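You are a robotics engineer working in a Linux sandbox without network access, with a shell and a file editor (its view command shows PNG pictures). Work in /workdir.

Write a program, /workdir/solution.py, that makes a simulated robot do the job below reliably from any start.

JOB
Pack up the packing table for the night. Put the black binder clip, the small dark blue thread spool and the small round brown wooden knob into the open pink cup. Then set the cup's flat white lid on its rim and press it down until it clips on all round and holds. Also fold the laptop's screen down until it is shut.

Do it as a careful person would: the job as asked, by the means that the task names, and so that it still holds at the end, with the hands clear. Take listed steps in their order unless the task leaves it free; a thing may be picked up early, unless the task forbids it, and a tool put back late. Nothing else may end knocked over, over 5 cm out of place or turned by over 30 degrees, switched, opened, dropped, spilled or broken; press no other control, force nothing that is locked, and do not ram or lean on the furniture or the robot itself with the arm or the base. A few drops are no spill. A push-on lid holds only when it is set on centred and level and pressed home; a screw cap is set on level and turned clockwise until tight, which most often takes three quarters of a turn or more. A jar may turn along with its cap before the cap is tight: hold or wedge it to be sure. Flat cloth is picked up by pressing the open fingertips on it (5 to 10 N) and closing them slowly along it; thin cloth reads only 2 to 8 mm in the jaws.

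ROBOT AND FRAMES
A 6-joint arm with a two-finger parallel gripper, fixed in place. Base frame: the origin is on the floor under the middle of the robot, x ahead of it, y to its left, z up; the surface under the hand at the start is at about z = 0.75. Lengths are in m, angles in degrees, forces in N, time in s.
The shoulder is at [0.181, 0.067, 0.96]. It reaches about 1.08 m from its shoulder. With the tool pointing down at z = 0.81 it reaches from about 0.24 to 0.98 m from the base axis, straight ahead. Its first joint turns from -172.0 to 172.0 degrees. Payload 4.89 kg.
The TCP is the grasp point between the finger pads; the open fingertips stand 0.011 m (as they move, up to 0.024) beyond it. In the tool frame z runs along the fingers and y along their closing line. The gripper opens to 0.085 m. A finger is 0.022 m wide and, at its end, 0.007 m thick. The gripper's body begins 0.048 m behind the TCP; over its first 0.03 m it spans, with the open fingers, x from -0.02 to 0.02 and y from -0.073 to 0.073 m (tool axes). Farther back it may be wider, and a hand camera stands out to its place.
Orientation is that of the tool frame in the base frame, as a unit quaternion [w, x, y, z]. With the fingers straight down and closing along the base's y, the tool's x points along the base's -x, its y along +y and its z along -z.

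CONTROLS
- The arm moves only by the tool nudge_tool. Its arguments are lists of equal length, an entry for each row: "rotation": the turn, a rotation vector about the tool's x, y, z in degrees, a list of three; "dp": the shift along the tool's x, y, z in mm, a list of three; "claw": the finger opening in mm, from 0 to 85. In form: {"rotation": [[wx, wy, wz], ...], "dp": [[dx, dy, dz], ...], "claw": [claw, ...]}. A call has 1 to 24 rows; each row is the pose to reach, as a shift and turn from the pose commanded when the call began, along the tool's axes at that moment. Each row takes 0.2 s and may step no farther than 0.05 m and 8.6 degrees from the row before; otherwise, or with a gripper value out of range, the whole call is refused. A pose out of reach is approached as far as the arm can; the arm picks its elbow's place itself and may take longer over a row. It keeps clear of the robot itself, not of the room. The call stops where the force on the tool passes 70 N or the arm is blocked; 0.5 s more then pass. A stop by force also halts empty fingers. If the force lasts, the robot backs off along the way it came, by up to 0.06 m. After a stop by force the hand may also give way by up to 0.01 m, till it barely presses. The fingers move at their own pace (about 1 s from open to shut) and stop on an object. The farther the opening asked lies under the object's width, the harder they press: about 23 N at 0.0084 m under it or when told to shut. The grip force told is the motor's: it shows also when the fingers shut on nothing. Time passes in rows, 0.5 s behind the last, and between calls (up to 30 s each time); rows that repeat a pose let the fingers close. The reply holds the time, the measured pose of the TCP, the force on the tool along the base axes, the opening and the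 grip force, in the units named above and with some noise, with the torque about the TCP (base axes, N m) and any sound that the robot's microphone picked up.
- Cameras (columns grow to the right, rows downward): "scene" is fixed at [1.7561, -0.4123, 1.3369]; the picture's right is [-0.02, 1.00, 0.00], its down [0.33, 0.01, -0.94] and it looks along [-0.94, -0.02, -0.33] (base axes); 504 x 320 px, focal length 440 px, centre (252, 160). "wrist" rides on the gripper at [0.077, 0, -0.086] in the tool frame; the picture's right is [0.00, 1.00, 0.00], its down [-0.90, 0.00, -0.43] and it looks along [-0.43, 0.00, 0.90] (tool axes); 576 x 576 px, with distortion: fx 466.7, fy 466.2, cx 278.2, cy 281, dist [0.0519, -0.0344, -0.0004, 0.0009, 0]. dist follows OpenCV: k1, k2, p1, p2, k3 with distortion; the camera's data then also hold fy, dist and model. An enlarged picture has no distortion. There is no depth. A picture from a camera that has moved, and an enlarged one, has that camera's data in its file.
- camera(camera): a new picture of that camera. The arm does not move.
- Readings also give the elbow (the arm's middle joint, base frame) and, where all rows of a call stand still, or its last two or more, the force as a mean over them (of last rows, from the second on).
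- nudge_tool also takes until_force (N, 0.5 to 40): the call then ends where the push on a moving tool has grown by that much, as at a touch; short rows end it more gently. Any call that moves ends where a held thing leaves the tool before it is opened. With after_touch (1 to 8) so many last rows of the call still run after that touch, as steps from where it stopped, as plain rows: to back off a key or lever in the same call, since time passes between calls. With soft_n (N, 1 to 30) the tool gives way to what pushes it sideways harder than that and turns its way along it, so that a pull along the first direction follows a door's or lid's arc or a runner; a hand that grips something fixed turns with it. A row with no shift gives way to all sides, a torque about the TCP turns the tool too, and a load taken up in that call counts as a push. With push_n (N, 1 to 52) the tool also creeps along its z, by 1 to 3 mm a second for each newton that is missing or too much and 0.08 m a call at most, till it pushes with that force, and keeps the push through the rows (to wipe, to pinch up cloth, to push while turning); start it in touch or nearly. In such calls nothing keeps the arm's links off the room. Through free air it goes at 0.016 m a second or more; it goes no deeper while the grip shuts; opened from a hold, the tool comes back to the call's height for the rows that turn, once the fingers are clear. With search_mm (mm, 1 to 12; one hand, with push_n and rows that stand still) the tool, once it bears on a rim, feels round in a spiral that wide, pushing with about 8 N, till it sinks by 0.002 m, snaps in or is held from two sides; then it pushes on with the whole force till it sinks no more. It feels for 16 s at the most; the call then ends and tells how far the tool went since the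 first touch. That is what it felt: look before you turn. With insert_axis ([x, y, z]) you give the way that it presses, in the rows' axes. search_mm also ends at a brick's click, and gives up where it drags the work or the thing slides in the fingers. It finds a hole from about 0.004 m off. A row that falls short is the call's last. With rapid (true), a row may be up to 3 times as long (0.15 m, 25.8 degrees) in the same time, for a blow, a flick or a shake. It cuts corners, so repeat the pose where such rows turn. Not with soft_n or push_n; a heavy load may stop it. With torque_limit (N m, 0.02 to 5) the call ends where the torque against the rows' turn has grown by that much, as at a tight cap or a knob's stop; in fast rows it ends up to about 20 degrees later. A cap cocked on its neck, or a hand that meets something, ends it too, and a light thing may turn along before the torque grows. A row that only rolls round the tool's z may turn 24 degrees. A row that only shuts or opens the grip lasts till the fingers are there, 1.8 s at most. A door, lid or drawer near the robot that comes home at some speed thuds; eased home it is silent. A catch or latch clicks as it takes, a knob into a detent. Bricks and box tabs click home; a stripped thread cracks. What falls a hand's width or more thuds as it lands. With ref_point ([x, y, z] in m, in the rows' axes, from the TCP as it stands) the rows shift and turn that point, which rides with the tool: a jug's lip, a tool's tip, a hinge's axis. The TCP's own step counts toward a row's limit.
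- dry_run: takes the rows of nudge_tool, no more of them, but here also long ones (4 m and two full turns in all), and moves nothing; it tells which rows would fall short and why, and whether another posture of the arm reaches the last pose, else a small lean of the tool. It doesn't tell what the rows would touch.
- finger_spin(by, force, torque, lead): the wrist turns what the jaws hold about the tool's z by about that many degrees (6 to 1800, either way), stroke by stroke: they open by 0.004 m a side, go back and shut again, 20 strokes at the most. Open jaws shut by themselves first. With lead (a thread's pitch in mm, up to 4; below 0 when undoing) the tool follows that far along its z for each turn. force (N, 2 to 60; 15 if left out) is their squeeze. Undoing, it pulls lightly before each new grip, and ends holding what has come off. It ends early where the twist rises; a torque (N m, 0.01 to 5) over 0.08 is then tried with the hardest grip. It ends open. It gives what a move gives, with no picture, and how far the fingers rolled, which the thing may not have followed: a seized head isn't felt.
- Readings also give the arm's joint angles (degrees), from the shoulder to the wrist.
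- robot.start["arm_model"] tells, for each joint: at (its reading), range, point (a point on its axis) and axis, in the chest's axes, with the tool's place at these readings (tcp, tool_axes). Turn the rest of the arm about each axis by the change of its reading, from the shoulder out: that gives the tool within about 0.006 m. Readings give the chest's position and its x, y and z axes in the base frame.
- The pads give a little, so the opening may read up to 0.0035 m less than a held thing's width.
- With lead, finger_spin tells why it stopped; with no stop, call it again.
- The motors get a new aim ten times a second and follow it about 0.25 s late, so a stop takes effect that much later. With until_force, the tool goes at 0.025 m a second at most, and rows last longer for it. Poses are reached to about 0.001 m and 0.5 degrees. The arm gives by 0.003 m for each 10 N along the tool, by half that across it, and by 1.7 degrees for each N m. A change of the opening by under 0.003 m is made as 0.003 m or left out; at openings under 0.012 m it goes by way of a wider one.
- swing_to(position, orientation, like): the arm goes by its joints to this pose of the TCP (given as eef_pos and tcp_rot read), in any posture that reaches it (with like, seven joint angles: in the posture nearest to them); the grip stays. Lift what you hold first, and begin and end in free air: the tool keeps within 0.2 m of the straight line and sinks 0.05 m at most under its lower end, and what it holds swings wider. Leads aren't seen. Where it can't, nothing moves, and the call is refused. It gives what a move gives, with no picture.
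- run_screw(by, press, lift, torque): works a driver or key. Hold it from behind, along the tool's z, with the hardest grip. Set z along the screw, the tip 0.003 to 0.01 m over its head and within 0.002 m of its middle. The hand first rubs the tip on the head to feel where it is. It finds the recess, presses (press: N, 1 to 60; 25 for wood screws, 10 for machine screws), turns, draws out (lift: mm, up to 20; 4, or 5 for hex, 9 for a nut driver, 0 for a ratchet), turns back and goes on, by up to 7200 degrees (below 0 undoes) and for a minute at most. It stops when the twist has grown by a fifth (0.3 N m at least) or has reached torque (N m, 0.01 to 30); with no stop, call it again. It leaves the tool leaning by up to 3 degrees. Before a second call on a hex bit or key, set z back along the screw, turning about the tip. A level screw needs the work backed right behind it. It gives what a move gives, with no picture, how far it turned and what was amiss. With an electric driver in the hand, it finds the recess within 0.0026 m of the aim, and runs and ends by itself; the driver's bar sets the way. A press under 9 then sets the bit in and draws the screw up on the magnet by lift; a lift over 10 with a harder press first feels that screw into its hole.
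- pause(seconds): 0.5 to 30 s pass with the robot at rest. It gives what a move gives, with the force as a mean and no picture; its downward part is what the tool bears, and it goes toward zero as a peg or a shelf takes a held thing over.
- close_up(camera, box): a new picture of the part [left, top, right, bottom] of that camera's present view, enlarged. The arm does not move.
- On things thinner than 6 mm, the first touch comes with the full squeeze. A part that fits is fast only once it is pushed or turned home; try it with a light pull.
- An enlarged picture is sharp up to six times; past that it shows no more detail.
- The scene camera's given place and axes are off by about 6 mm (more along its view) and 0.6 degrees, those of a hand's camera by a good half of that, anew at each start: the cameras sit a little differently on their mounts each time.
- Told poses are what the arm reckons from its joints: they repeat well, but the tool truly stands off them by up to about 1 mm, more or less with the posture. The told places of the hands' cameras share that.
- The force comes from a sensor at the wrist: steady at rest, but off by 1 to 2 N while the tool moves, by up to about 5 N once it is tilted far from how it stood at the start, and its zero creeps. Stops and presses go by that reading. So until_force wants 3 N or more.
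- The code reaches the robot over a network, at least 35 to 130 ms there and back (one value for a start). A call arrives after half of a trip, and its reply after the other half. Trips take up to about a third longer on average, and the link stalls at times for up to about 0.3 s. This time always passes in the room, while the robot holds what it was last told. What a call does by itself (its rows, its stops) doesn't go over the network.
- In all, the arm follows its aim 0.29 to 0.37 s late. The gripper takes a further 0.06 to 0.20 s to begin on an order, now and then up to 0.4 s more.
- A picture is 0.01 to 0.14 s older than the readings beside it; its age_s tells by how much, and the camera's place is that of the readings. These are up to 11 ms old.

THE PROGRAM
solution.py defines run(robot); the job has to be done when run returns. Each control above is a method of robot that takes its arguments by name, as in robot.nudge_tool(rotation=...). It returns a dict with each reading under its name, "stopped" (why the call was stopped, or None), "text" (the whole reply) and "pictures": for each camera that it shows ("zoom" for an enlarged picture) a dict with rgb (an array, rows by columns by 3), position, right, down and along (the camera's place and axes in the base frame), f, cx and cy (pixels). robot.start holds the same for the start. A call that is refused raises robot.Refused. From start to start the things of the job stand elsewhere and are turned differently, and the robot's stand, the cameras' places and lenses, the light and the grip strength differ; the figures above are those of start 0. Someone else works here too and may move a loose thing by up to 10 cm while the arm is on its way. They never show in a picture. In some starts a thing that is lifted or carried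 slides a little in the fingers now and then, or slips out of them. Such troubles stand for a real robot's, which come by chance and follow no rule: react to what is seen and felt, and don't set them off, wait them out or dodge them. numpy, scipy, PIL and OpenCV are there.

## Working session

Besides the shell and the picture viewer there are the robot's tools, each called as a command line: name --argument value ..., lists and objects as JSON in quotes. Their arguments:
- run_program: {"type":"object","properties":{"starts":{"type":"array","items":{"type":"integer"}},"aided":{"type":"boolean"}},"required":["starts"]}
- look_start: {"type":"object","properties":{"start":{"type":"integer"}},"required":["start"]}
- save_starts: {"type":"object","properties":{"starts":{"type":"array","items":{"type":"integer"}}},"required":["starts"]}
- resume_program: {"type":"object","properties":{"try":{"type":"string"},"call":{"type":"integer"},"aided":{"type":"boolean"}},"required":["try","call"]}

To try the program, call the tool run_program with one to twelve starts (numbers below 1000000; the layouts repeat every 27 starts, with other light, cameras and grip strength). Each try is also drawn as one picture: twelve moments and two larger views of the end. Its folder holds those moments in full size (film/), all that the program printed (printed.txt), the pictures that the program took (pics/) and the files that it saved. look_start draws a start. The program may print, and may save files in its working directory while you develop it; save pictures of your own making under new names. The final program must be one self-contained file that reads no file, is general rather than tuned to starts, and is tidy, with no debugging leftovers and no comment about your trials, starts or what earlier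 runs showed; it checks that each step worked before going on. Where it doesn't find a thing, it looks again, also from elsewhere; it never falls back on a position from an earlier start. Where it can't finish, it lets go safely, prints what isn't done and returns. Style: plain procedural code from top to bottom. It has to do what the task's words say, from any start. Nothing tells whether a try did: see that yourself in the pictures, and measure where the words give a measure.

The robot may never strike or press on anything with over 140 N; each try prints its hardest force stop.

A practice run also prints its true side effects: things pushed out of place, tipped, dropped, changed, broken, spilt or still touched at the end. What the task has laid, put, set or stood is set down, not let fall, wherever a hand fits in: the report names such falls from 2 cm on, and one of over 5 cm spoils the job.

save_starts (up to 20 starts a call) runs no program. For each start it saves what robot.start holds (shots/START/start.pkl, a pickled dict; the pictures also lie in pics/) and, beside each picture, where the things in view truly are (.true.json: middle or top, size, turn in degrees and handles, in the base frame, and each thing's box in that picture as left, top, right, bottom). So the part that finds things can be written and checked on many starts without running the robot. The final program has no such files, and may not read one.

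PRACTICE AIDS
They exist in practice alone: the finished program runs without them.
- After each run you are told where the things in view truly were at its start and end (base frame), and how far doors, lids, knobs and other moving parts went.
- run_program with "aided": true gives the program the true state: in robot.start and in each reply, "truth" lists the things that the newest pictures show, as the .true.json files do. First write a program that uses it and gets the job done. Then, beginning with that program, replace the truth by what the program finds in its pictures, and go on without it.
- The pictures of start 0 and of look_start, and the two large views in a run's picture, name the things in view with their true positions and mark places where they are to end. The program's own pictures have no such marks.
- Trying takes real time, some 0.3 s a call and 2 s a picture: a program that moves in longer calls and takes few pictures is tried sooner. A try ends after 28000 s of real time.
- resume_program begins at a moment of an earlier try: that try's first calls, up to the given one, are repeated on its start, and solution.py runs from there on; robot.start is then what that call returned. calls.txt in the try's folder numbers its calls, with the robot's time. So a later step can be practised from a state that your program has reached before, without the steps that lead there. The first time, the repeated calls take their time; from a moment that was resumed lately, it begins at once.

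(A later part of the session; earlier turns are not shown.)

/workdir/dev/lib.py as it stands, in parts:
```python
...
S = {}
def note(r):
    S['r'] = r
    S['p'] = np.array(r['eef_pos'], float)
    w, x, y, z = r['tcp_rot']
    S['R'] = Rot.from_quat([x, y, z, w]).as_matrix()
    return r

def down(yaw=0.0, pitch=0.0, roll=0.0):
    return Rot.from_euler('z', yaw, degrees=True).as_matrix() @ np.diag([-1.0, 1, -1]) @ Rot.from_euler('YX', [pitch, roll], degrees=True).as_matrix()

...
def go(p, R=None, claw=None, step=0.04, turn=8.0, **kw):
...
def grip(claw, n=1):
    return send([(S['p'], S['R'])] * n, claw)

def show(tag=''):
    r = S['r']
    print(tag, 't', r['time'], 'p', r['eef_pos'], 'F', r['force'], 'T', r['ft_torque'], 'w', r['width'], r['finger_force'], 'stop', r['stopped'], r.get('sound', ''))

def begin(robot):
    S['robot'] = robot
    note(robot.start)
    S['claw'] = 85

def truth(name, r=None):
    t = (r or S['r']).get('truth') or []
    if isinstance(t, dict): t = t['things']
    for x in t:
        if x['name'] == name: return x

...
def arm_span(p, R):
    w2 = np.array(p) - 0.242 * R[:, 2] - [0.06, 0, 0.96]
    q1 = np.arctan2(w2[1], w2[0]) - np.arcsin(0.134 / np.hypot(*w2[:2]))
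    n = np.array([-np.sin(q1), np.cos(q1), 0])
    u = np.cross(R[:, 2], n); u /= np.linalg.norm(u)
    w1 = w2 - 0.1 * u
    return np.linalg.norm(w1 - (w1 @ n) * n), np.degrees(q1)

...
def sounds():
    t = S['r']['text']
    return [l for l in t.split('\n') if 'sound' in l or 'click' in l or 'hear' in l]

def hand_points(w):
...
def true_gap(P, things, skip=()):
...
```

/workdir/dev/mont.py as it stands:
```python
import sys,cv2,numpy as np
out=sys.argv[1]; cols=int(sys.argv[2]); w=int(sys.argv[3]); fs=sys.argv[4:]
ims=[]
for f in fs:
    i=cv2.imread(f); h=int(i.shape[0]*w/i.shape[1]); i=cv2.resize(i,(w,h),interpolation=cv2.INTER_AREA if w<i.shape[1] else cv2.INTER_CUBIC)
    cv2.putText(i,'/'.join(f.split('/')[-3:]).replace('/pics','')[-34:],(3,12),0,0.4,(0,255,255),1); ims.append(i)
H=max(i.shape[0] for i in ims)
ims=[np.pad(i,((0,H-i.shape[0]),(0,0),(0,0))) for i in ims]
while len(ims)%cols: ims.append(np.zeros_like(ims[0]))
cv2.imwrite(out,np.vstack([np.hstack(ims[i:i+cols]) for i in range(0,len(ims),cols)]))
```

run_program --starts '[0,3,8,13,6]' --aided true

```text
start 0: the program ran to its end; ended at 151 s after 79 calls; force stops 0; side effects: none; picture: runs/011_start0/film.png
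truly, at the start (base frame, m): binder clip middle [0.376, -0.229, 0.758], turned -110.0 degrees; dessert cup middle [0.513, -0.846, 0.785], turned 92.0 degrees; thread spool middle [0.485, -0.159, 0.765], turned 65.0 degrees; drawer knob middle [0.52, -0.728, 0.762], turned 84.0 degrees; laptop lid middle [0.557, -0.437, 0.853], turned to 128.0 degrees (shut 0.0, open 135.0)
truly, at the end (base frame, m): binder clip middle [0.376, -0.229, 0.758], turned -110.0 degrees; dessert cup middle [0.513, -0.846, 0.785], turned 92.0 degrees; thread spool middle [0.485, -0.159, 0.765], turned 65.0 degrees; drawer knob middle [0.52, -0.728, 0.762], turned 84.0 degrees; laptop lid middle [0.557, -0.437, 0.853], turned to 128.0 degrees (shut 0.0, open 135.0); lid middle [0.432, -0.702, 0.755], turned -178.0 degrees; crumpled tissue middle [0.672, -0.735, 0.77], turned -160.0 degrees; bag of keys middle [0.4, -1.001, 0.79], turned 180.0 degrees; bits tray middle [0.4, -1.0, 0.775], turned -180.0 degrees; snack wrapper middle [0.69, -0.852, 0.775], turned -180.0 degrees; paper tray middle [0.63, -0.99, 0.787], turned -180.0 degrees; order pad middle [0.612, -1.035, 0.831], turned -180.0 degrees; order pad middle [0.642, -1.022, 0.806], turned -180.0 degrees; laptop middle [0.73, -0.4, 0.757], turned 102.0 degrees; order pad middle [0.62, -1.062, 0.864], turned -180.0 degrees; order pad middle [0.646, -1.049, 0.849], turned -180.0 degrees
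truly, parts that move: laptop lid turns from 0 (shut) to 135 (open) degrees: 128 at the start, 128 to 128 on the way, 128 at the end
76 0.02 1 t 0.0 73.6/0 [-45.   0.  12.]
76 0.006 10 t 41.6 85.3/18 85.3/23 85.3/23 85.3/23 85.3/22 85.3/22 85.3/23 85.3/22 85.3/23 85.3/21 [-35.   0.  10.]
80 0.02 1 t 0.0 80.8/1 [-39.  -0.   9.]
76 0.02 1 t 0.0 76.8/0 [-45.  -1.  11.]
80 0.006 10 t 41.8 85.3/17 85.3/17 85.3/17 85.3/16 85.3/17 85.3/17 85.3/17 85.3/17 85.3/16 85.3/16 [-35.  -0.  10.]

start 3: the program ran to its end; ended at 196 s after 97 calls; force stops 0; side effects: none; picture: runs/011_start3/film.png
truly, at the start (base frame, m): binder clip middle [0.334, -0.012, 0.758], turned 109.0 degrees; dessert cup middle [0.554, -0.788, 0.785], turned 178.0 degrees; thread spool middle [0.451, -0.464, 0.765], turned -95.0 degrees; drawer knob middle [0.407, -0.875, 0.762], turned 166.0 degrees; laptop lid middle [0.557, -0.437, 0.853], turned to 128.0 degrees (shut 0.0, open 135.0)
truly, at the end (base frame, m): binder clip middle [0.334, -0.012, 0.758], turned 109.0 degrees; dessert cup middle [0.554, -0.788, 0.785], turned 178.0 degrees; thread spool middle [0.451, -0.464, 0.765], turned -95.0 degrees; drawer knob middle [0.407, -0.875, 0.762], turned 166.0 degrees; laptop lid middle [0.557, -0.437, 0.853], turned to 128.0 degrees (shut 0.0, open 135.0); lid middle [0.401, -0.653, 0.755], turned -180.0 degrees; crumpled tissue middle [0.672, -0.735, 0.77], turned -160.0 degrees; bag of keys middle [0.4, -1.001, 0.79], turned 180.0 degrees; bits tray middle [0.4, -1.0, 0.775], turned -180.0 degrees; snack wrapper middle [0.69, -0.852, 0.775], turned -180.0 degrees; laptop middle [0.73, -0.4, 0.757], turned 102.0 degrees
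truly, parts that move: laptop lid turns from 0 (shut) to 135 (open) degrees: 128 at the start, 128 to 128 on the way, 128 at the end
76 0.02 10 t 27.0 85.1/26 85.1/27 84.7/26 84.7/26 84.7/26 84.7/26 84.7/26 84.7/26 84.7/26 84.7/26 [-36.   0.  10.]
76 0.006 4 t 20.7 85.1/26 85.1/26 85.1/26 76.3/0 [-49.  -0.  89.]
80 0.02 10 t 27.0 85.1/14 85.1/14 85.1/14 85.1/14 85.1/14 85.1/14 85.1/14 85.1/14 85.1/14 85.1/14 [-35.  -0.  10.]
76 0.02 7 t 22.8 85.1/27 85.1/26 85.1/26 85.1/26 85.1/26 85.1/26 74.4/0 [-32.  -1.  89.]
80 0.006 10 t 40.6 84.7/15 84.7/15 84.7/15 84.7/15 84.7/15 84.7/15 84.7/14 84.7/14 84.7/14 84.7/15 [-36.   0.   8.]

start 8: the program ran to its end; ended at 201 s after 96 calls; force stops 0; side effects: none; picture: runs/011_start8/film.png
truly, at the start (base frame, m): binder clip middle [0.427, 0.085, 0.758], turned -22.0 degrees; dessert cup middle [0.495, -0.801, 0.785], turned -74.0 degrees; thread spool middle [0.543, -0.216, 0.765], turned 167.0 degrees; drawer knob middle [0.511, -0.682, 0.762], turned 99.0 degrees; laptop lid middle [0.557, -0.437, 0.853], turned to 128.0 degrees (shut 0.0, open 135.0)
truly, at the end (base frame, m): binder clip middle [0.427, 0.085, 0.758], turned -22.0 degrees; dessert cup middle [0.495, -0.801, 0.785], turned -74.0 degrees; thread spool middle [0.543, -0.216, 0.765], turned 167.0 degrees; drawer knob middle [0.511, -0.682, 0.762], turned 99.0 degrees; laptop lid middle [0.557, -0.437, 0.853], turned to 128.0 degrees (shut 0.0, open 135.0); lid middle [0.408, -0.663, 0.755], turned 176.0 degrees; crumpled tissue middle [0.672, -0.735, 0.77], turned -160.0 degrees; bag of keys middle [0.4, -1.001, 0.79], turned 180.0 degrees; bits tray middle [0.4, -1.0, 0.775], turned -180.0 degrees; snack wrapper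 middle [0.69, -0.852, 0.775], turned -180.0 degrees; laptop middle [0.73, -0.4, 0.757], turned 102.0 degrees; paper tray middle [0.63, -0.99, 0.787], turned -180.0 degrees
truly, parts that move: laptop lid turns from 0 (shut) to 135 (open) degrees: 128 at the start, 128 to 128 on the way, 128 at the end
76 0.02 10 t 27.8 84.8/39 84.8/39 84.8/39 84.8/39 84.8/39 84.8/39 84.8/39 84.8/39 84.8/39 84.8/38 [-35.  -0.  10.]
76 0.006 10 t 41.4 85.3/41 85.3/41 85.3/41 85.3/41 85.3/40 85.3/41 85.3/40 85.3/40 85.3/40 85.3/40 [-35.  -0.  10.]
80 0.02 1 t 0.0 79.6/1 [-41.   0.   9.]
76 0.02 9 t 26.1 85.3/41 85.3/40 85.3/41 85.3/41 85.3/40 85.3/40 85.3/40 85.3/41 73.9/0 [-14.  -1.  89.]
80 0.006 10 t 41.4 84.8/23 84.8/22 84.8/22 84.8/22 84.8/22 84.8/22 84.8/22 84.8/21 84.8/22 84.8/22 [-35.  -0.   9.]

start 13: the program ran to its end; ended at 234 s after 104 calls; force stops 0; side effects: none; picture: runs/011_start13/film.png
truly, at the start (base frame, m): binder clip middle [0.52, -0.014, 0.758], turned -137.0 degrees; dessert cup middle [0.548, -0.83, 0.785], turned -63.0 degrees; thread spool middle [0.56, -0.178, 0.765], turned 123.0 degrees; drawer knob middle [0.392, -0.805, 0.762], turned 9.0 degrees; laptop lid middle [0.607, -0.437, 0.853], turned to 128.0 degrees (shut 0.0, open 135.0); swing tag middle [0.7, -0.14, 0.75], turned -85.0 degrees; swing tag middle [0.7, -0.078, 0.75], turned -91.0 degrees
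truly, at the end (base frame, m): binder clip middle [0.52, -0.014, 0.758], turned -137.0 degrees; dessert cup middle [0.548, -0.83, 0.785], turned -63.0 degrees; thread spool middle [0.56, -0.178, 0.765], turned 123.0 degrees; drawer knob middle [0.392, -0.805, 0.762], turned 9.0 degrees; laptop lid middle [0.607, -0.437, 0.853], turned to 128.0 degrees (shut 0.0, open 135.0); lid middle [0.451, -0.659, 0.755], turned 179.0 degrees; crumpled tissue middle [0.722, -0.735, 0.77], turned -160.0 degrees; bag of keys middle [0.45, -1.001, 0.79], turned 180.0 degrees; bits tray middle [0.45, -1.0, 0.775], turned 180.0 degrees; snack wrapper middle [0.74, -0.853, 0.775], turned 180.0 degrees; laptop middle [0.78, -0.4, 0.757], turned 102.0 degrees
truly, parts that move: laptop lid turns from 0 (shut) to 135 (open) degrees: 128 at the start, 128 to 128 on the way, 128 at the end
76 0.02 10 t 28.4 85.3/40 85.3/40 85.3/40 85.3/40 85.3/40 85.3/40 85.3/40 85.3/40 85.3/39 85.3/39 [-35.  -0.  10.]
76 0.006 10 t 41.7 85.3/42 85.3/41 85.3/41 85.3/41 85.3/40 85.3/41 85.3/41 85.3/41 85.3/40 85.3/40 [-35.  -0.   9.]
80 0.02 10 t 28.4 85.3/22 85.3/22 85.3/22 85.3/22 85.3/22 85.3/22 85.3/22 85.3/22 85.3/21 85.3/22 [-35.  -1.  10.]
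76 0.02 10 t 28.1 85.3/41 85.3/40 85.3/41 85.3/41 85.3/40 85.3/40 85.3/41 85.3/41 85.3/41 85.3/40 [-35.  -0.   9.]
80 0.006 10 t 41.7 85.3/21 85.3/22 85.3/22 85.3/22 85.3/21 85.3/21 85.3/21 85.3/21 85.3/21 85.3/22 [-35.  -0.  10.]

start 6: the program ran to its end; ended at 184 s after 96 calls; force stops 0; side effects: none; picture: runs/011_start6/film.png
truly, at the start (base frame, m): binder clip middle [0.342, 0.047, 0.758], turned -93.0 degrees; dessert cup middle [0.521, -0.749, 0.785], turned 19.0 degrees; thread spool middle [0.503, -0.094, 0.765], turned -170.0 degrees; drawer knob middle [0.405, -0.74, 0.762], turned 149.0 degrees; laptop lid middle [0.557, -0.387, 0.853], turned to 128.0 degrees (shut 0.0, open 135.0); laptop middle [0.73, -0.35, 0.757], turned 102.0 degrees
truly, at the end (base frame, m): binder clip middle [0.342, 0.047, 0.758], turned -93.0 degrees; dessert cup middle [0.521, -0.749, 0.785], turned 19.0 degrees; thread spool middle [0.503, -0.094, 0.765], turned -170.0 degrees; drawer knob middle [0.405, -0.74, 0.762], turned 149.0 degrees; laptop lid middle [0.557, -0.387, 0.853], turned to 128.0 degrees (shut 0.0, open 135.0); lid middle [0.412, -0.621, 0.755], turned -180.0 degrees; crumpled tissue middle [0.672, -0.685, 0.77], turned -160.0 degrees; bag of keys middle [0.4, -0.951, 0.79], turned 180.0 degrees; bits tray middle [0.4, -0.95, 0.775], turned 180.0 degrees; snack wrapper middle [0.69, -0.803, 0.775], turned 180.0 degrees; laptop middle [0.73, -0.35, 0.757], turned 102.0 degrees; paper tray middle [0.63, -0.94, 0.787], turned 180.0 degrees
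truly, parts that move: laptop lid turns from 0 (shut) to 135 (open) degrees: 128 at the start, 128 to 128 on the way, 128 at the end
76 0.02 10 t 27.3 85.1/32 85.1/32 85.1/32 85.1/32 85.1/32 85.1/32 85.1/32 85.1/32 85.1/32 85.1/32 [-35.  -0.  11.]
76 0.006 10 t 40.8 85.1/32 85.1/32 85.1/33 85.1/32 85.1/32 85.1/32 85.1/32 85.1/32 85.1/32 85.1/32 [-34.  -0.  10.]
80 0.02 10 t 27.2 85.1/20 85.1/19 85.1/19 85.1/19 85.1/19 85.1/19 85.1/19 85.1/19 85.1/19 85.1/19 [-35.  -0.   9.]
76 0.02 10 t 27.3 85.1/32 85.1/32 85.1/32 85.1/32 85.1/32 85.1/32 85.1/32 85.1/32 85.1/32 85.1/31 [-35.  -0.  10.]
80 0.006 1 t 0.0 78.9/2 [-42.  -1.  10.]
```

```bash
cd /workdir && cat > dev/e11.py <<'E'
def run(robot):
    begin(robot)
    T={t['name']:t for t in robot.start['truth']}
    for n,yaw in (('binder clip',0),('binder clip',70),('thread spool',0),('drawer knob',-60)):
        c=np.array(T[n]['centre'])
        go(np.r_[S['p'][:2],1.02],down(yaw))
        R=down(yaw,-10 if yaw else 0)
        go(np.r_[c[:2],1.02],R); go(c-0.07*R[:,2],R)
        r=robot.close_up(camera='wrist',box=[170,190,390,410])
    L=T['laptop lid']; o=np.array(L['pivot']); a=np.array(L['axis']); f=np.cross([0,0,1],a); f/=np.linalg.norm(f)
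    yaw=np.degrees(np.arctan2(f[1],f[0]))
    R=down(yaw,-15)
    def at(ang,r=0.185): 
        t=np.radians(ang); return o+r*(f*np.cos(t)+np.array([0,0,1])*np.sin(t))-R@[0,0,0.0242]
    go(np.r_[S['p'][:2],1.02])
    go(np.r_[at(145)[:2],1.02],R,0); go(at(145),R)
    for ang in list(range(140,15,-12))+[14,10,6,4]:
        go(at(ang),R,step=0.012); L=truth('laptop lid',robot.camera(camera='scene'))
        print(ang,S['r']['force'],L['now'],L['pivot'],sounds())
    go(at(-3),R,step=0.002,until_force=12); show('end'); print(sounds())
    L=truth('laptop lid',robot.camera(camera='scene')); print(L)
    go(S['p']+[0,0,0.1],R)
    note(robot.pause(seconds=2))
    L=truth('laptop lid',robot.camera(camera='scene')); print(L)
E
cat dev/lib.py dev/e11.py > solution.py
```

```text
(no output)
```

run_program --starts '[0]' --aided true

```text
start 0: the program ran to its end; ended at 61 s after 54 calls; force stops 1, the hardest at 70 N; side effects: laptop was pushed out of place; picture: runs/012_start0/film.png
truly, at the start (base frame, m): binder clip middle [0.376, -0.229, 0.758], turned -110.0 degrees; dessert cup middle [0.513, -0.846, 0.785], turned 92.0 degrees; thread spool middle [0.485, -0.159, 0.765], turned 65.0 degrees; drawer knob middle [0.52, -0.728, 0.762], turned 84.0 degrees; laptop lid middle [0.557, -0.437, 0.853], turned to 128.0 degrees (shut 0.0, open 135.0)
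truly, at the end (base frame, m): binder clip middle [0.376, -0.229, 0.758], turned -110.0 degrees; dessert cup middle [0.513, -0.846, 0.785], turned 92.0 degrees; thread spool middle [0.485, -0.159, 0.765], turned 65.0 degrees; drawer knob middle [0.52, -0.728, 0.762], turned 84.0 degrees; laptop lid middle [0.634, -0.421, 0.855], turned to 126.4 degrees (shut 0.0, open 135.0); laptop middle [0.804, -0.384, 0.757], turned 102.0 degrees; swing tag middle [0.65, -0.14, 0.75], turned -85.0 degrees; tag punch lever middle [0.879, -0.07, 0.886], turned to -0.0 degrees (shut 0.0, open 48.0); tag punch middle [0.885, -0.07, 0.779], turned -90.0 degrees; paper cup middle [0.86, -0.73, 0.798], turned -180.0 degrees; swing tag middle [0.65, -0.078, 0.75], turned -91.0 degrees; crumpled tissue middle [0.672, -0.735, 0.77], turned -160.0 degrees; swing tag middle [0.65, -0.016, 0.75], turned -92.0 degrees
truly, parts that move: laptop lid turns from 0 (shut) to 135 (open) degrees: 128 at the start, 125.2 to 128 on the way, 126.4 at the end; tag punch lever turns from 0 (shut) to 48 (open) degrees: -0 at the start, -0 to -0 on the way, -0 at the end; snap press lever turns from 0 (shut) to 55 (open) degrees: -0 at the start, -0 to -0 on the way, -0 at the end; snap press ram slides from 0 (shut) to 60 (open) mm: -0 at the start, -0 to -0 on the way, -0 at the end
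140 [-0.5, -0.1, -1.2] 128.0 [0.624, -0.422, 0.767] []
128 [-4.2, -1.4, -4.5] 127.0 [0.646, -0.418, 0.767] []
116 [-4.7, -1.2, -3.1] 126.4 [0.684, -0.409, 0.767] []
104 [-0.3, -0.1, -1.0] 125.2 [0.699, -0.407, 0.767] []
92 [-0.7, 0.0, -0.9] 125.2 [0.699, -0.407, 0.767] []
80 [-0.3, -0.1, -1.1] 125.2 [0.699, -0.407, 0.767] []
68 [-0.5, -0.3, -0.7] 125.2 [0.699, -0.407, 0.767] []
56 [-0.6, -0.5, -0.8] 125.2 [0.699, -0.407, 0.767] []
44 [-0.2, -0.3, -0.8] 125.2 [0.699, -0.407, 0.767] []
32 [-0.2, -0.4, -0.3] 125.2 [0.699, -0.407, 0.767] []
20 [-0.6, -0.1, -0.8] 125.2 [0.699, -0.407, 0.767] []
14 [-0.6, -0.1, -0.6] 125.2 [0.699, -0.407, 0.767] []
10 [-0.4, -0.3, -0.7] 125.2 [0.699, -0.407, 0.767] []
6 [-0.7, -0.2, -0.5] 125.2 [0.699, -0.407, 0.767] []
4 [-0.5, -0.4, -1.0] 125.2 [0.699, -0.407, 0.767] []
end t 56.5 p [0.7993, -0.3859, 0.7903] F [-1.4, 0.1, 0.8] T [0.08, -0.04, 0.02] w 0.0 19.1 stop stopped in row 11: the force on the tool passed its limit at 70 N (the readings are from after the stop); the commanded pose is now the measured one 
[]
{'name': 'laptop lid', 'centre': [0.634, -0.421, 0.855], 'handles': [[0.572, -0.434, 0.94]], 'moves': 'turns', 'axis': [0.21, -0.98, 0.0], 'pivot': [0.699, -0.407, 0.767], 'now': 126.4, 'shut_open': [0.0, 135.0]}
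{'name': 'laptop lid', 'centre': [0.634, -0.421, 0.855], 'handles': [[0.572, -0.434, 0.94]], 'moves': 'turns', 'axis': [0.21, -0.98, 0.0], 'pivot': [0.699, -0.407, 0.767], 'now': 126.4, 'shut_open': [0.0, 135.0]}
```

```bash
cd /workdir && d=$(ls -d runs/*_start0 | tail -1); python3 dev/mont.py m.png 4 420 $d/pics/*zoom.png
```

```text
(no output)
```

View /workdir/m.png

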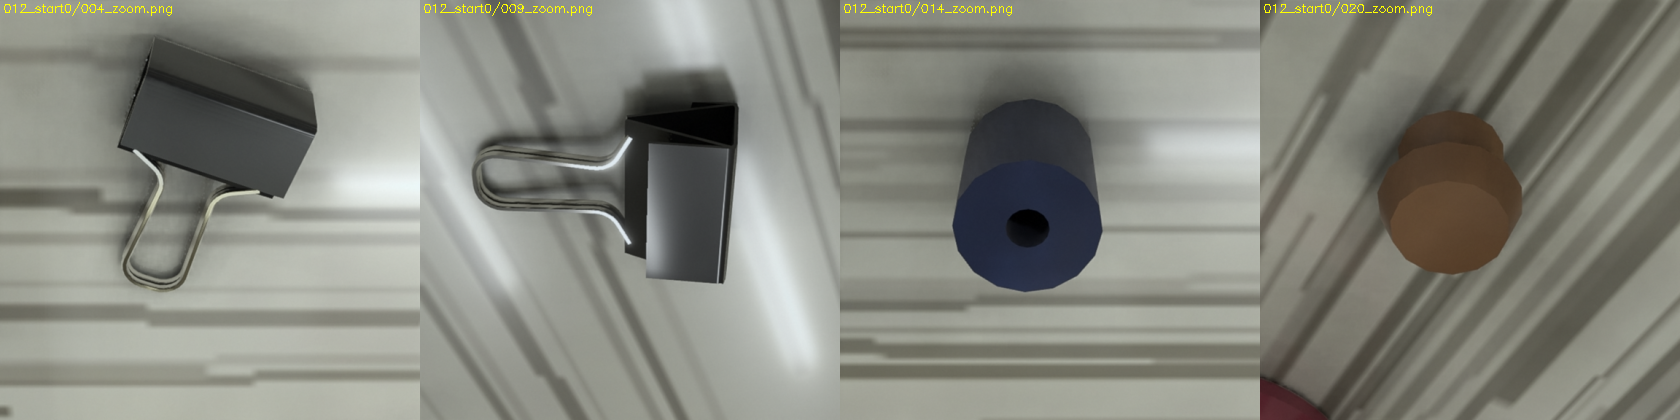

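```bash
cd /workdir && cat > dev/e12.py <<'E'
def lap(tag):
    L=truth('laptop lid',S['robot'].camera(camera='scene')); r=S['r']
    print(tag,'now',L['now'],np.round(1000*(np.array(L['pivot'])-S['o'])),L['axis'][0],'F',r['force'],'T %.2f'%(np.array(r['ft_torque'])@S['a']),'w',r['width'],r['finger_force'],r['stopped'] or '',sounds() or '')
    return L
def run(robot):
    begin(robot)
    L=truth('laptop lid'); o=np.array(L['pivot']); a=np.array(L['axis']); a/=np.linalg.norm(a); f=np.cross([0,0,1],a)
    S['o']=o; S['a']=a
    def u(ang): t=np.radians(ang); return f*np.cos(t)+np.array([0,0,1])*np.sin(t)
    def pinch(ang,r=0.185):
        z=-u(ang); x=-a; R=np.array([x,np.cross(z,x),z]).T
        return o-0.03*a+r*u(ang)-R@[0,0,0.0242],R
    go(np.r_[S['p'][:2],1.12])
    go(*pinch(128,0.28),40); go(*pinch(128),40,step=0.02); grip(0); lap('grip')
    for ang in range(120,71,-8):
        print('   span %.3f'%arm_span(*pinch(ang))[0],end='')
        go(*pinch(ang),step=0.01,turn=2); L=lap(ang)
    grip(40); go(*pinch(ang,0.27)); L=lap('open')
    o=np.array(L['pivot'])
    yaw=np.degrees(np.arctan2(f[1],f[0]))
    R=down(yaw,-15)
    def at(ang,r=0.195): return o-0.03*a+r*u(ang)-R@[0,0,0.0242]
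    go(at(L['now']+15,0.27),R,0); go(at(L['now']+15),R)
    for ang in list(range(int(L['now']),12,-10))+[8]:
        go(at(ang),R,step=0.012); lap(ang)
    go(at(-3),R,step=0.002,until_force=15); lap('end'); show()
    go(S['p']+[0,0,0.1],R)
    note(robot.pause(seconds=2)); lap('after')
E
cat dev/lib.py dev/e12.py > solution.py
```

```text
(no output)
```

run_program --starts '[0,13,4]' --aided true

```text
start 0: the program ran to its end; ended at 48 s after 45 calls; force stops 0; side effects: none; picture: runs/013_start0/film.png
truly, at the start (base frame, m): binder clip middle [0.376, -0.229, 0.758], turned -110.0 degrees; dessert cup middle [0.513, -0.846, 0.785], turned 92.0 degrees; thread spool middle [0.485, -0.159, 0.765], turned 65.0 degrees; drawer knob middle [0.52, -0.728, 0.762], turned 84.0 degrees; laptop lid middle [0.557, -0.437, 0.853], turned to 128.0 degrees (shut 0.0, open 135.0)
truly, at the end (base frame, m): binder clip middle [0.376, -0.229, 0.758], turned -110.0 degrees; dessert cup middle [0.513, -0.846, 0.785], turned 92.0 degrees; thread spool middle [0.485, -0.159, 0.765], turned 65.0 degrees; drawer knob middle [0.52, -0.728, 0.762], turned 84.0 degrees; laptop lid middle [0.749, -0.397, 0.768], turned to -0.0 degrees (shut 0.0, open 135.0); laptop middle [0.747, -0.397, 0.757], turned 101.0 degrees; tag punch lever middle [0.879, -0.07, 0.886], turned to -0.0 degrees (shut 0.0, open 48.0); swing tag middle [0.65, -0.14, 0.75], turned -85.0 degrees; tag punch middle [0.885, -0.07, 0.779], turned -90.0 degrees; swing tag middle [0.65, -0.078, 0.75], turned -91.0 degrees; paper cup middle [0.86, -0.73, 0.798], turned -180.0 degrees; swing tag middle [0.65, -0.016, 0.75], turned -92.0 degrees; crumpled tissue middle [0.672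, -0.735, 0.77], turned -160.0 degrees
truly, parts that move: laptop lid turns from 0 (shut) to 135 (open) degrees: 128 at the start, -0 to 128 on the way, -0 at the end; tag punch lever turns from 0 (shut) to 48 (open) degrees: -0 at the start, -0 to -0 on the way, -0 at the end
grip now 128.0 [0. 0. 0.] 0.21 F [-2.2, -0.6, -2.1] T 0.11 w 0.006 22.0  
   span 0.476120 now 123.4 [7. 0. 5.] 0.21 F [-3.4, -1.7, -5.3] T 0.78 w 0.006 22.7  
   span 0.512112 now 114.1 [8. 0. 1.] 0.21 F [-3.0, -2.5, -4.4] T 0.72 w 0.006 22.8  
   span 0.552104 now 106.1 [8. 1. 1.] 0.21 F [-1.6, -2.9, -5.7] T 0.78 w 0.0068 23.0  
   span 0.59396 now 98.0 [8. 1. 0.] 0.21 F [-3.0, -3.2, -2.7] T 0.62 w 0.0064 22.6  
   span 0.63588 now 89.8 [8. 1. 0.] 0.21 F [-3.2, -1.6, 2.7] T 0.65 w 0.0064 22.8  
   span 0.67880 now 81.9 [8. 1. 0.] 0.21 F [-1.8, -2.3, 7.3] T 0.66 w 0.0064 22.3  
   span 0.72172 now 73.7 [8. 1. 0.] 0.21 F [2.3, -1.2, 16.8] T 0.67 w 0.0064 22.7  
open now 73.6 [8. 1. 0.] 0.21 F [0.7, 0.0, 1.6] T -0.02 w 0.04 0.0  
73 now 71.6 [15.  3.  0.] 0.2 F [-6.0, -2.1, 1.0] T 0.04 w 0.0 13.4  
63 now 61.9 [17.  3.  0.] 0.2 F [-5.4, -2.6, 1.2] T 0.01 w 0.0 12.9  
53 now 52.1 [17.  4.  0.] 0.2 F [-4.8, -3.3, 1.6] T 0.02 w 0.0 13.0  
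43 now 42.2 [17.  4.  0.] 0.2 F [-3.7, -3.2, 3.3] T 0.12 w 0.0 13.1  
33 now 32.2 [17.  4.  0.] 0.2 F [-2.1, -2.2, 3.6] T 0.09 w 0.0 12.9  
23 now 22.3 [17.  4.  0.] 0.2 F [-2.8, -0.4, 3.5] T 0.09 w 0.0 13.4  
13 now 12.1 [17.  4.  0.] 0.2 F [-2.7, -0.4, 4.3] T 0.00 w 0.0 13.0  
8 now 6.3 [17.  4.  0.] 0.2 F [-1.3, -0.4, 3.5] T -0.03 w 0.0 12.9  
end now -0.0 [17.  4.  0.] 0.2 F [-0.9, -0.4, 2.0] T -0.03 w 0.0 13.0 stopped in row 16: the force on the tool changed by as much as was asked; the commanded pose now lies on the row's line, as far along as the tool got 
 t 44.2 p [0.8102, -0.352, 0.7978] F [-0.9, -0.4, 2.0] T [0.02, 0.03, 0.02] w 0.0 13.0 stop stopped in row 16: the force on the tool changed by as much as was asked; the commanded pose now lies on the row's line, as far along as the tool got 
after now -0.0 [17.  4.  0.] 0.2 F [-0.4, -0.3, -1.4] T 0.09 w 0.0 18.2

start 13: the program ran to its end; ended at 50 s after 45 calls; force stops 0; side effects: none; picture: runs/013_start13/film.png
truly, at the start (base frame, m): binder clip middle [0.52, -0.014, 0.758], turned -137.0 degrees; dessert cup middle [0.548, -0.83, 0.785], turned -63.0 degrees; thread spool middle [0.56, -0.178, 0.765], turned 123.0 degrees; drawer knob middle [0.392, -0.805, 0.762], turned 9.0 degrees; laptop lid middle [0.607, -0.437, 0.853], turned to 128.0 degrees (shut 0.0, open 135.0); swing tag middle [0.7, -0.14, 0.75], turned -85.0 degrees; swing tag middle [0.7, -0.078, 0.75], turned -91.0 degrees
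truly, at the end (base frame, m): binder clip middle [0.52, -0.014, 0.758], turned -137.0 degrees; dessert cup middle [0.548, -0.83, 0.785], turned -63.0 degrees; thread spool middle [0.56, -0.178, 0.765], turned 123.0 degrees; drawer knob middle [0.392, -0.805, 0.762], turned 9.0 degrees; laptop lid middle [0.811, -0.395, 0.768], turned to -0.0 degrees (shut 0.0, open 135.0); laptop middle [0.809, -0.395, 0.757], turned 100.0 degrees; tag punch lever middle [0.929, -0.07, 0.886], turned to -0.0 degrees (shut 0.0, open 48.0); swing tag middle [0.7, -0.14, 0.75], turned -85.0 degrees; tag punch middle [0.935, -0.07, 0.779], turned -90.0 degrees; swing tag middle [0.7, -0.078, 0.75], turned -91.0 degrees; paper cup middle [0.91, -0.73, 0.798], turned 180.0 degrees; swing tag middle [0.7, -0.016, 0.75], turned -92.0 degrees; crumpled tissue middle [0.722, -0.735, 0.77], turned -160.0 degrees
truly, parts that move: laptop lid turns from 0 (shut) to 135 (open) degrees: 128 at the start, -0 to 128 on the way, -0 at the end; tag punch lever turns from 0 (shut) to 48 (open) degrees: -0 at the start, -0 to -0 on the way, -0 at the end
grip now 128.0 [0. 0. 0.] 0.21 F [-3.1, -0.7, 1.3] T 0.04 w 0.006 41.0  
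   span 0.506120 now 125.0 [9. 2. 8.] 0.2 F [-5.4, -0.8, -0.4] T 0.88 w 0.0064 41.4  
   span 0.545112 now 114.7 [8. 2. 2.] 0.2 F [-2.5, 0.0, -1.5] T 1.39 w 0.0064 42.1  
   span 0.587104 now 106.2 [7. 2. 1.] 0.2 F [-2.9, -1.1, -1.4] T 1.34 w 0.0064 41.8  
   span 0.63096 now 98.0 [7. 2. 0.] 0.2 F [-1.9, -3.3, -0.7] T 1.29 w 0.0068 41.7  
   span 0.67588 now 89.7 [7. 2. 0.] 0.2 F [-1.0, -5.0, 0.8] T 1.30 w 0.0068 41.3  
   span 0.72080 now 81.7 [6. 2. 0.] 0.2 F [-0.4, -2.2, 5.7] T 1.17 w 0.0064 41.4  
   span 0.76572 now 73.4 [6. 2. 0.] 0.2 F [3.5, -3.4, 12.5] T 1.13 w 0.0064 41.8  
open now 73.4 [6. 2. 0.] 0.2 F [0.7, -0.6, -0.5] T -0.07 w 0.04 0.1  
73 now 72.9 [16.  5.  0.] 0.19 F [-7.2, 0.6, 3.5] T 0.04 w 0.0 31.9  
63 now 66.2 [29.  8.  0.] 0.18 F [-7.2, -0.8, 5.6] T 0.09 w 0.0 31.6  
53 now 55.7 [29.  8.  0.] 0.18 F [-3.6, -0.8, 5.9] T 0.08 w 0.0 31.6  
43 now 45.4 [29.  8.  0.] 0.18 F [-3.3, -2.3, 7.3] T 0.13 w 0.0 32.1  
33 now 34.9 [29.  8.  0.] 0.18 F [-1.7, -0.9, 7.8] T 0.17 w 0.0 33.5  
23 now 24.5 [29.  8.  0.] 0.18 F [-0.7, 0.0, 8.6] T 0.21 w 0.0 31.9  
13 now 13.9 [29.  8.  0.] 0.18 F [-0.4, 0.0, 8.5] T -0.03 w 0.0 31.9  
8 now 7.2 [29.  8.  0.] 0.18 F [-0.3, 0.1, 8.6] T 0.08 w 0.0 32.1  
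end now -0.0 [29.  8.  0.] 0.18 F [0.0, -0.4, 3.3] T 0.08 w 0.0 31.8 stopped in row 17: the force on the tool changed by as much as was asked; the commanded pose now lies on the row's line, as far along as the tool got ['heard: thud']
 t 45.8 p [0.8584, -0.3515, 0.797] F [0.0, -0.4, 3.3] T [-0.13, -0.11, -0.03] w 0.0 31.8 stop stopped in row 17: the force on the tool changed by as much as was asked; the commanded pose now lies on the row's line, as far along as the tool got 
after now -0.0 [29.  8.  0.] 0.18 F [-0.4, 0.8, 0.3] T 0.04 w 0.0 34.0

start 4: the program ran to its end; ended at 45 s after 45 calls; force stops 0; side effects: none; picture: runs/013_start4/film.png
truly, at the start (base frame, m): binder clip middle [0.484, -0.171, 0.758], turned 46.0 degrees; dessert cup middle [0.557, -0.838, 0.785], turned 92.0 degrees; thread spool middle [0.367, -0.462, 0.765], turned -61.0 degrees; drawer knob middle [0.538, -0.715, 0.762], turned -150.0 degrees; laptop lid middle [0.557, -0.487, 0.853], turned to 128.0 degrees (shut 0.0, open 135.0)
truly, at the end (base frame, m): binder clip middle [0.484, -0.171, 0.758], turned 46.0 degrees; dessert cup middle [0.557, -0.838, 0.785], turned 92.0 degrees; thread spool middle [0.367, -0.462, 0.765], turned -61.0 degrees; drawer knob middle [0.538, -0.715, 0.762], turned -150.0 degrees; laptop lid middle [0.76, -0.443, 0.768], turned to -0.0 degrees (shut 0.0, open 135.0); laptop middle [0.758, -0.444, 0.757], turned 101.0 degrees; tag punch lever middle [0.879, -0.12, 0.886], turned to -0.0 degrees (shut 0.0, open 48.0); swing tag middle [0.65, -0.19, 0.75], turned -85.0 degrees; tag punch middle [0.885, -0.12, 0.779], turned -90.0 degrees; swing tag middle [0.65, -0.128, 0.75], turned -91.0 degrees; paper cup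 middle [0.86, -0.78, 0.798], turned 180.0 degrees; swing tag middle [0.65, -0.066, 0.75], turned -92.0 degrees; crumpled tissue middle [0.672, -0.785, 0.77], turned -160.0 degrees
truly, parts that move: laptop lid turns from 0 (shut) to 135 (open) degrees: 128 at the start, -0 to 128 on the way, -0 at the end; tag punch lever turns from 0 (shut) to 48 (open) degrees: -0 at the start, -0 to -0 on the way, -0 at the end
grip now 128.0 [0. 1. 0.] 0.21 F [-2.7, -0.7, 0.3] T -0.14 w 0.006 35.5  
   span 0.516120 now 124.9 [9. 3. 7.] 0.21 F [-3.3, -1.0, -2.3] T 0.77 w 0.006 35.6  
   span 0.549112 now 114.9 [9. 3. 3.] 0.2 F [-2.0, -1.6, -1.2] T 0.99 w 0.0064 35.3  
   span 0.585104 now 106.8 [9. 3. 2.] 0.2 F [-1.3, -3.2, -2.2] T 1.09 w 0.0069 35.8  
   span 0.62396 now 98.1 [8. 4. 0.] 0.2 F [-2.1, -1.6, -1.8] T 1.15 w 0.0069 35.6  
   span 0.66388 now 90.0 [8. 3. 0.] 0.21 F [-1.5, -3.3, 2.0] T 1.01 w 0.0069 36.1  
   span 0.70480 now 82.2 [8. 3. 0.] 0.21 F [-0.9, -1.0, 6.1] T 1.18 w 0.0069 36.3  
   span 0.74472 now 74.0 [8. 3. 0.] 0.21 F [1.7, -2.3, 12.5] T 1.13 w 0.0064 36.0  
open now 73.9 [8. 3. 0.] 0.21 F [-0.1, 0.4, -0.3] T 0.05 w 0.04 0.1  
73 now 73.0 [20.  7.  0.] 0.19 F [-5.2, -0.4, 3.0] T -0.14 w 0.0 29.0  
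63 now 65.0 [27.  9.  0.] 0.19 F [-5.5, 0.2, 5.4] T -0.04 w 0.0 25.8  
53 now 55.0 [27.  9.  0.] 0.19 F [-4.0, -1.8, 6.8] T 0.06 w 0.0 26.3  
43 now 44.7 [27.  9.  0.] 0.19 F [-2.1, -2.0, 7.1] T 0.02 w 0.0 25.6  
33 now 33.9 [27.  9.  0.] 0.19 F [-1.1, -2.1, 6.2] T 0.03 w 0.0 26.2  
23 now 24.1 [27.  9.  0.] 0.19 F [-0.9, -1.4, 7.0] T 0.10 w 0.0 25.9  
13 now 12.8 [27.  9.  0.] 0.19 F [0.4, 0.2, 7.3] T -0.07 w 0.0 25.6  
8 now 7.3 [27.  9.  0.] 0.19 F [1.6, 0.6, 8.0] T 0.00 w 0.0 26.5  
end now -0.0 [27.  9.  0.] 0.19 F [1.6, 0.6, 2.5] T -0.07 w 0.0 26.1 stopped in row 16: the force on the tool changed by as much as was asked; the commanded pose now lies on the row's line, as far along as the tool got 
 t 41.3 p [0.8093, -0.401, 0.797] F [1.6, 0.6, 2.5] T [-0.05, 0.06, 0.01] w 0.0 26.1 stop stopped in row 16: the force on the tool changed by as much as was asked; the commanded pose now lies on the row's line, as far along as the tool got 
after now -0.0 [27.  9.  0.] 0.19 F [0.1, 0.2, 0.2] T -0.03 w 0.0 29.2
```

```bash
cd /workdir && cat > dev/e13.py <<'E'
def shot(tag):
    grip(S['claw'])
    r=S['robot'].camera(camera='wrist')
    S['out'].append(dict(tag=tag,pic=r['pictures']['wrist'],p=S['p'],R=S['R'],w=S['r']['width'],truth=r['truth'],q=S['r']['joint angles']))
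    for t in r['truth']: S['T'][t['name']]=t
def run(robot):
    begin(robot); S['out']=[]; S['T']={t['name']:t for t in robot.start['truth']}
    for k,(p,yaw,pitch) in enumerate([((0.42,0,1.2),0,12),((0.36,-0.33,1.2),0,8),((0.62,-0.42,1.2),0,20),((0.38,-0.66,1.2),-15,8),((0.38,-0.66,1.2),-80,0),((0.40,-0.64,1.06),-130,10),((0.40,-0.64,1.06),-60,10),((0.40,-0.64,1.06),20,10)]):
        go(p,down(yaw,pitch),85)
        if np.linalg.norm(S['p']-p)>0.003: print('short',k,S['p'])
        shot('s%d'%k)
    for n in ('dessert cup','lid','drawer knob','thread spool','binder clip'):
        c=np.array(S['T'][n]['centre']); things=list(S['T'].values())
        best=None
        for lean in (0,10,20,30):
            for dy in (0,30,-30,60,-60):
                R=down(np.degrees(np.arctan2(c[1],c[0]))+dy,-lean); p=c-0.11*R[:,2]
                if arm_span(p,R)[0]<0.805 and true_gap(hand_points(.06)@R.T+p,things)>0.02 and best is None: best=(p,R)
        p,R=best
        go(np.r_[S['p'][:2],1.03]); go(np.r_[(p-0.05*R[:,2])[:2],1.03],R,60); go(p,R); shot(n); go(p-0.05*R[:,2])
    pickle.dump(S['out'],open('data.pkl','wb'))
E
cat dev/lib.py dev/e13.py > solution.py
```

```text
(no output)
```

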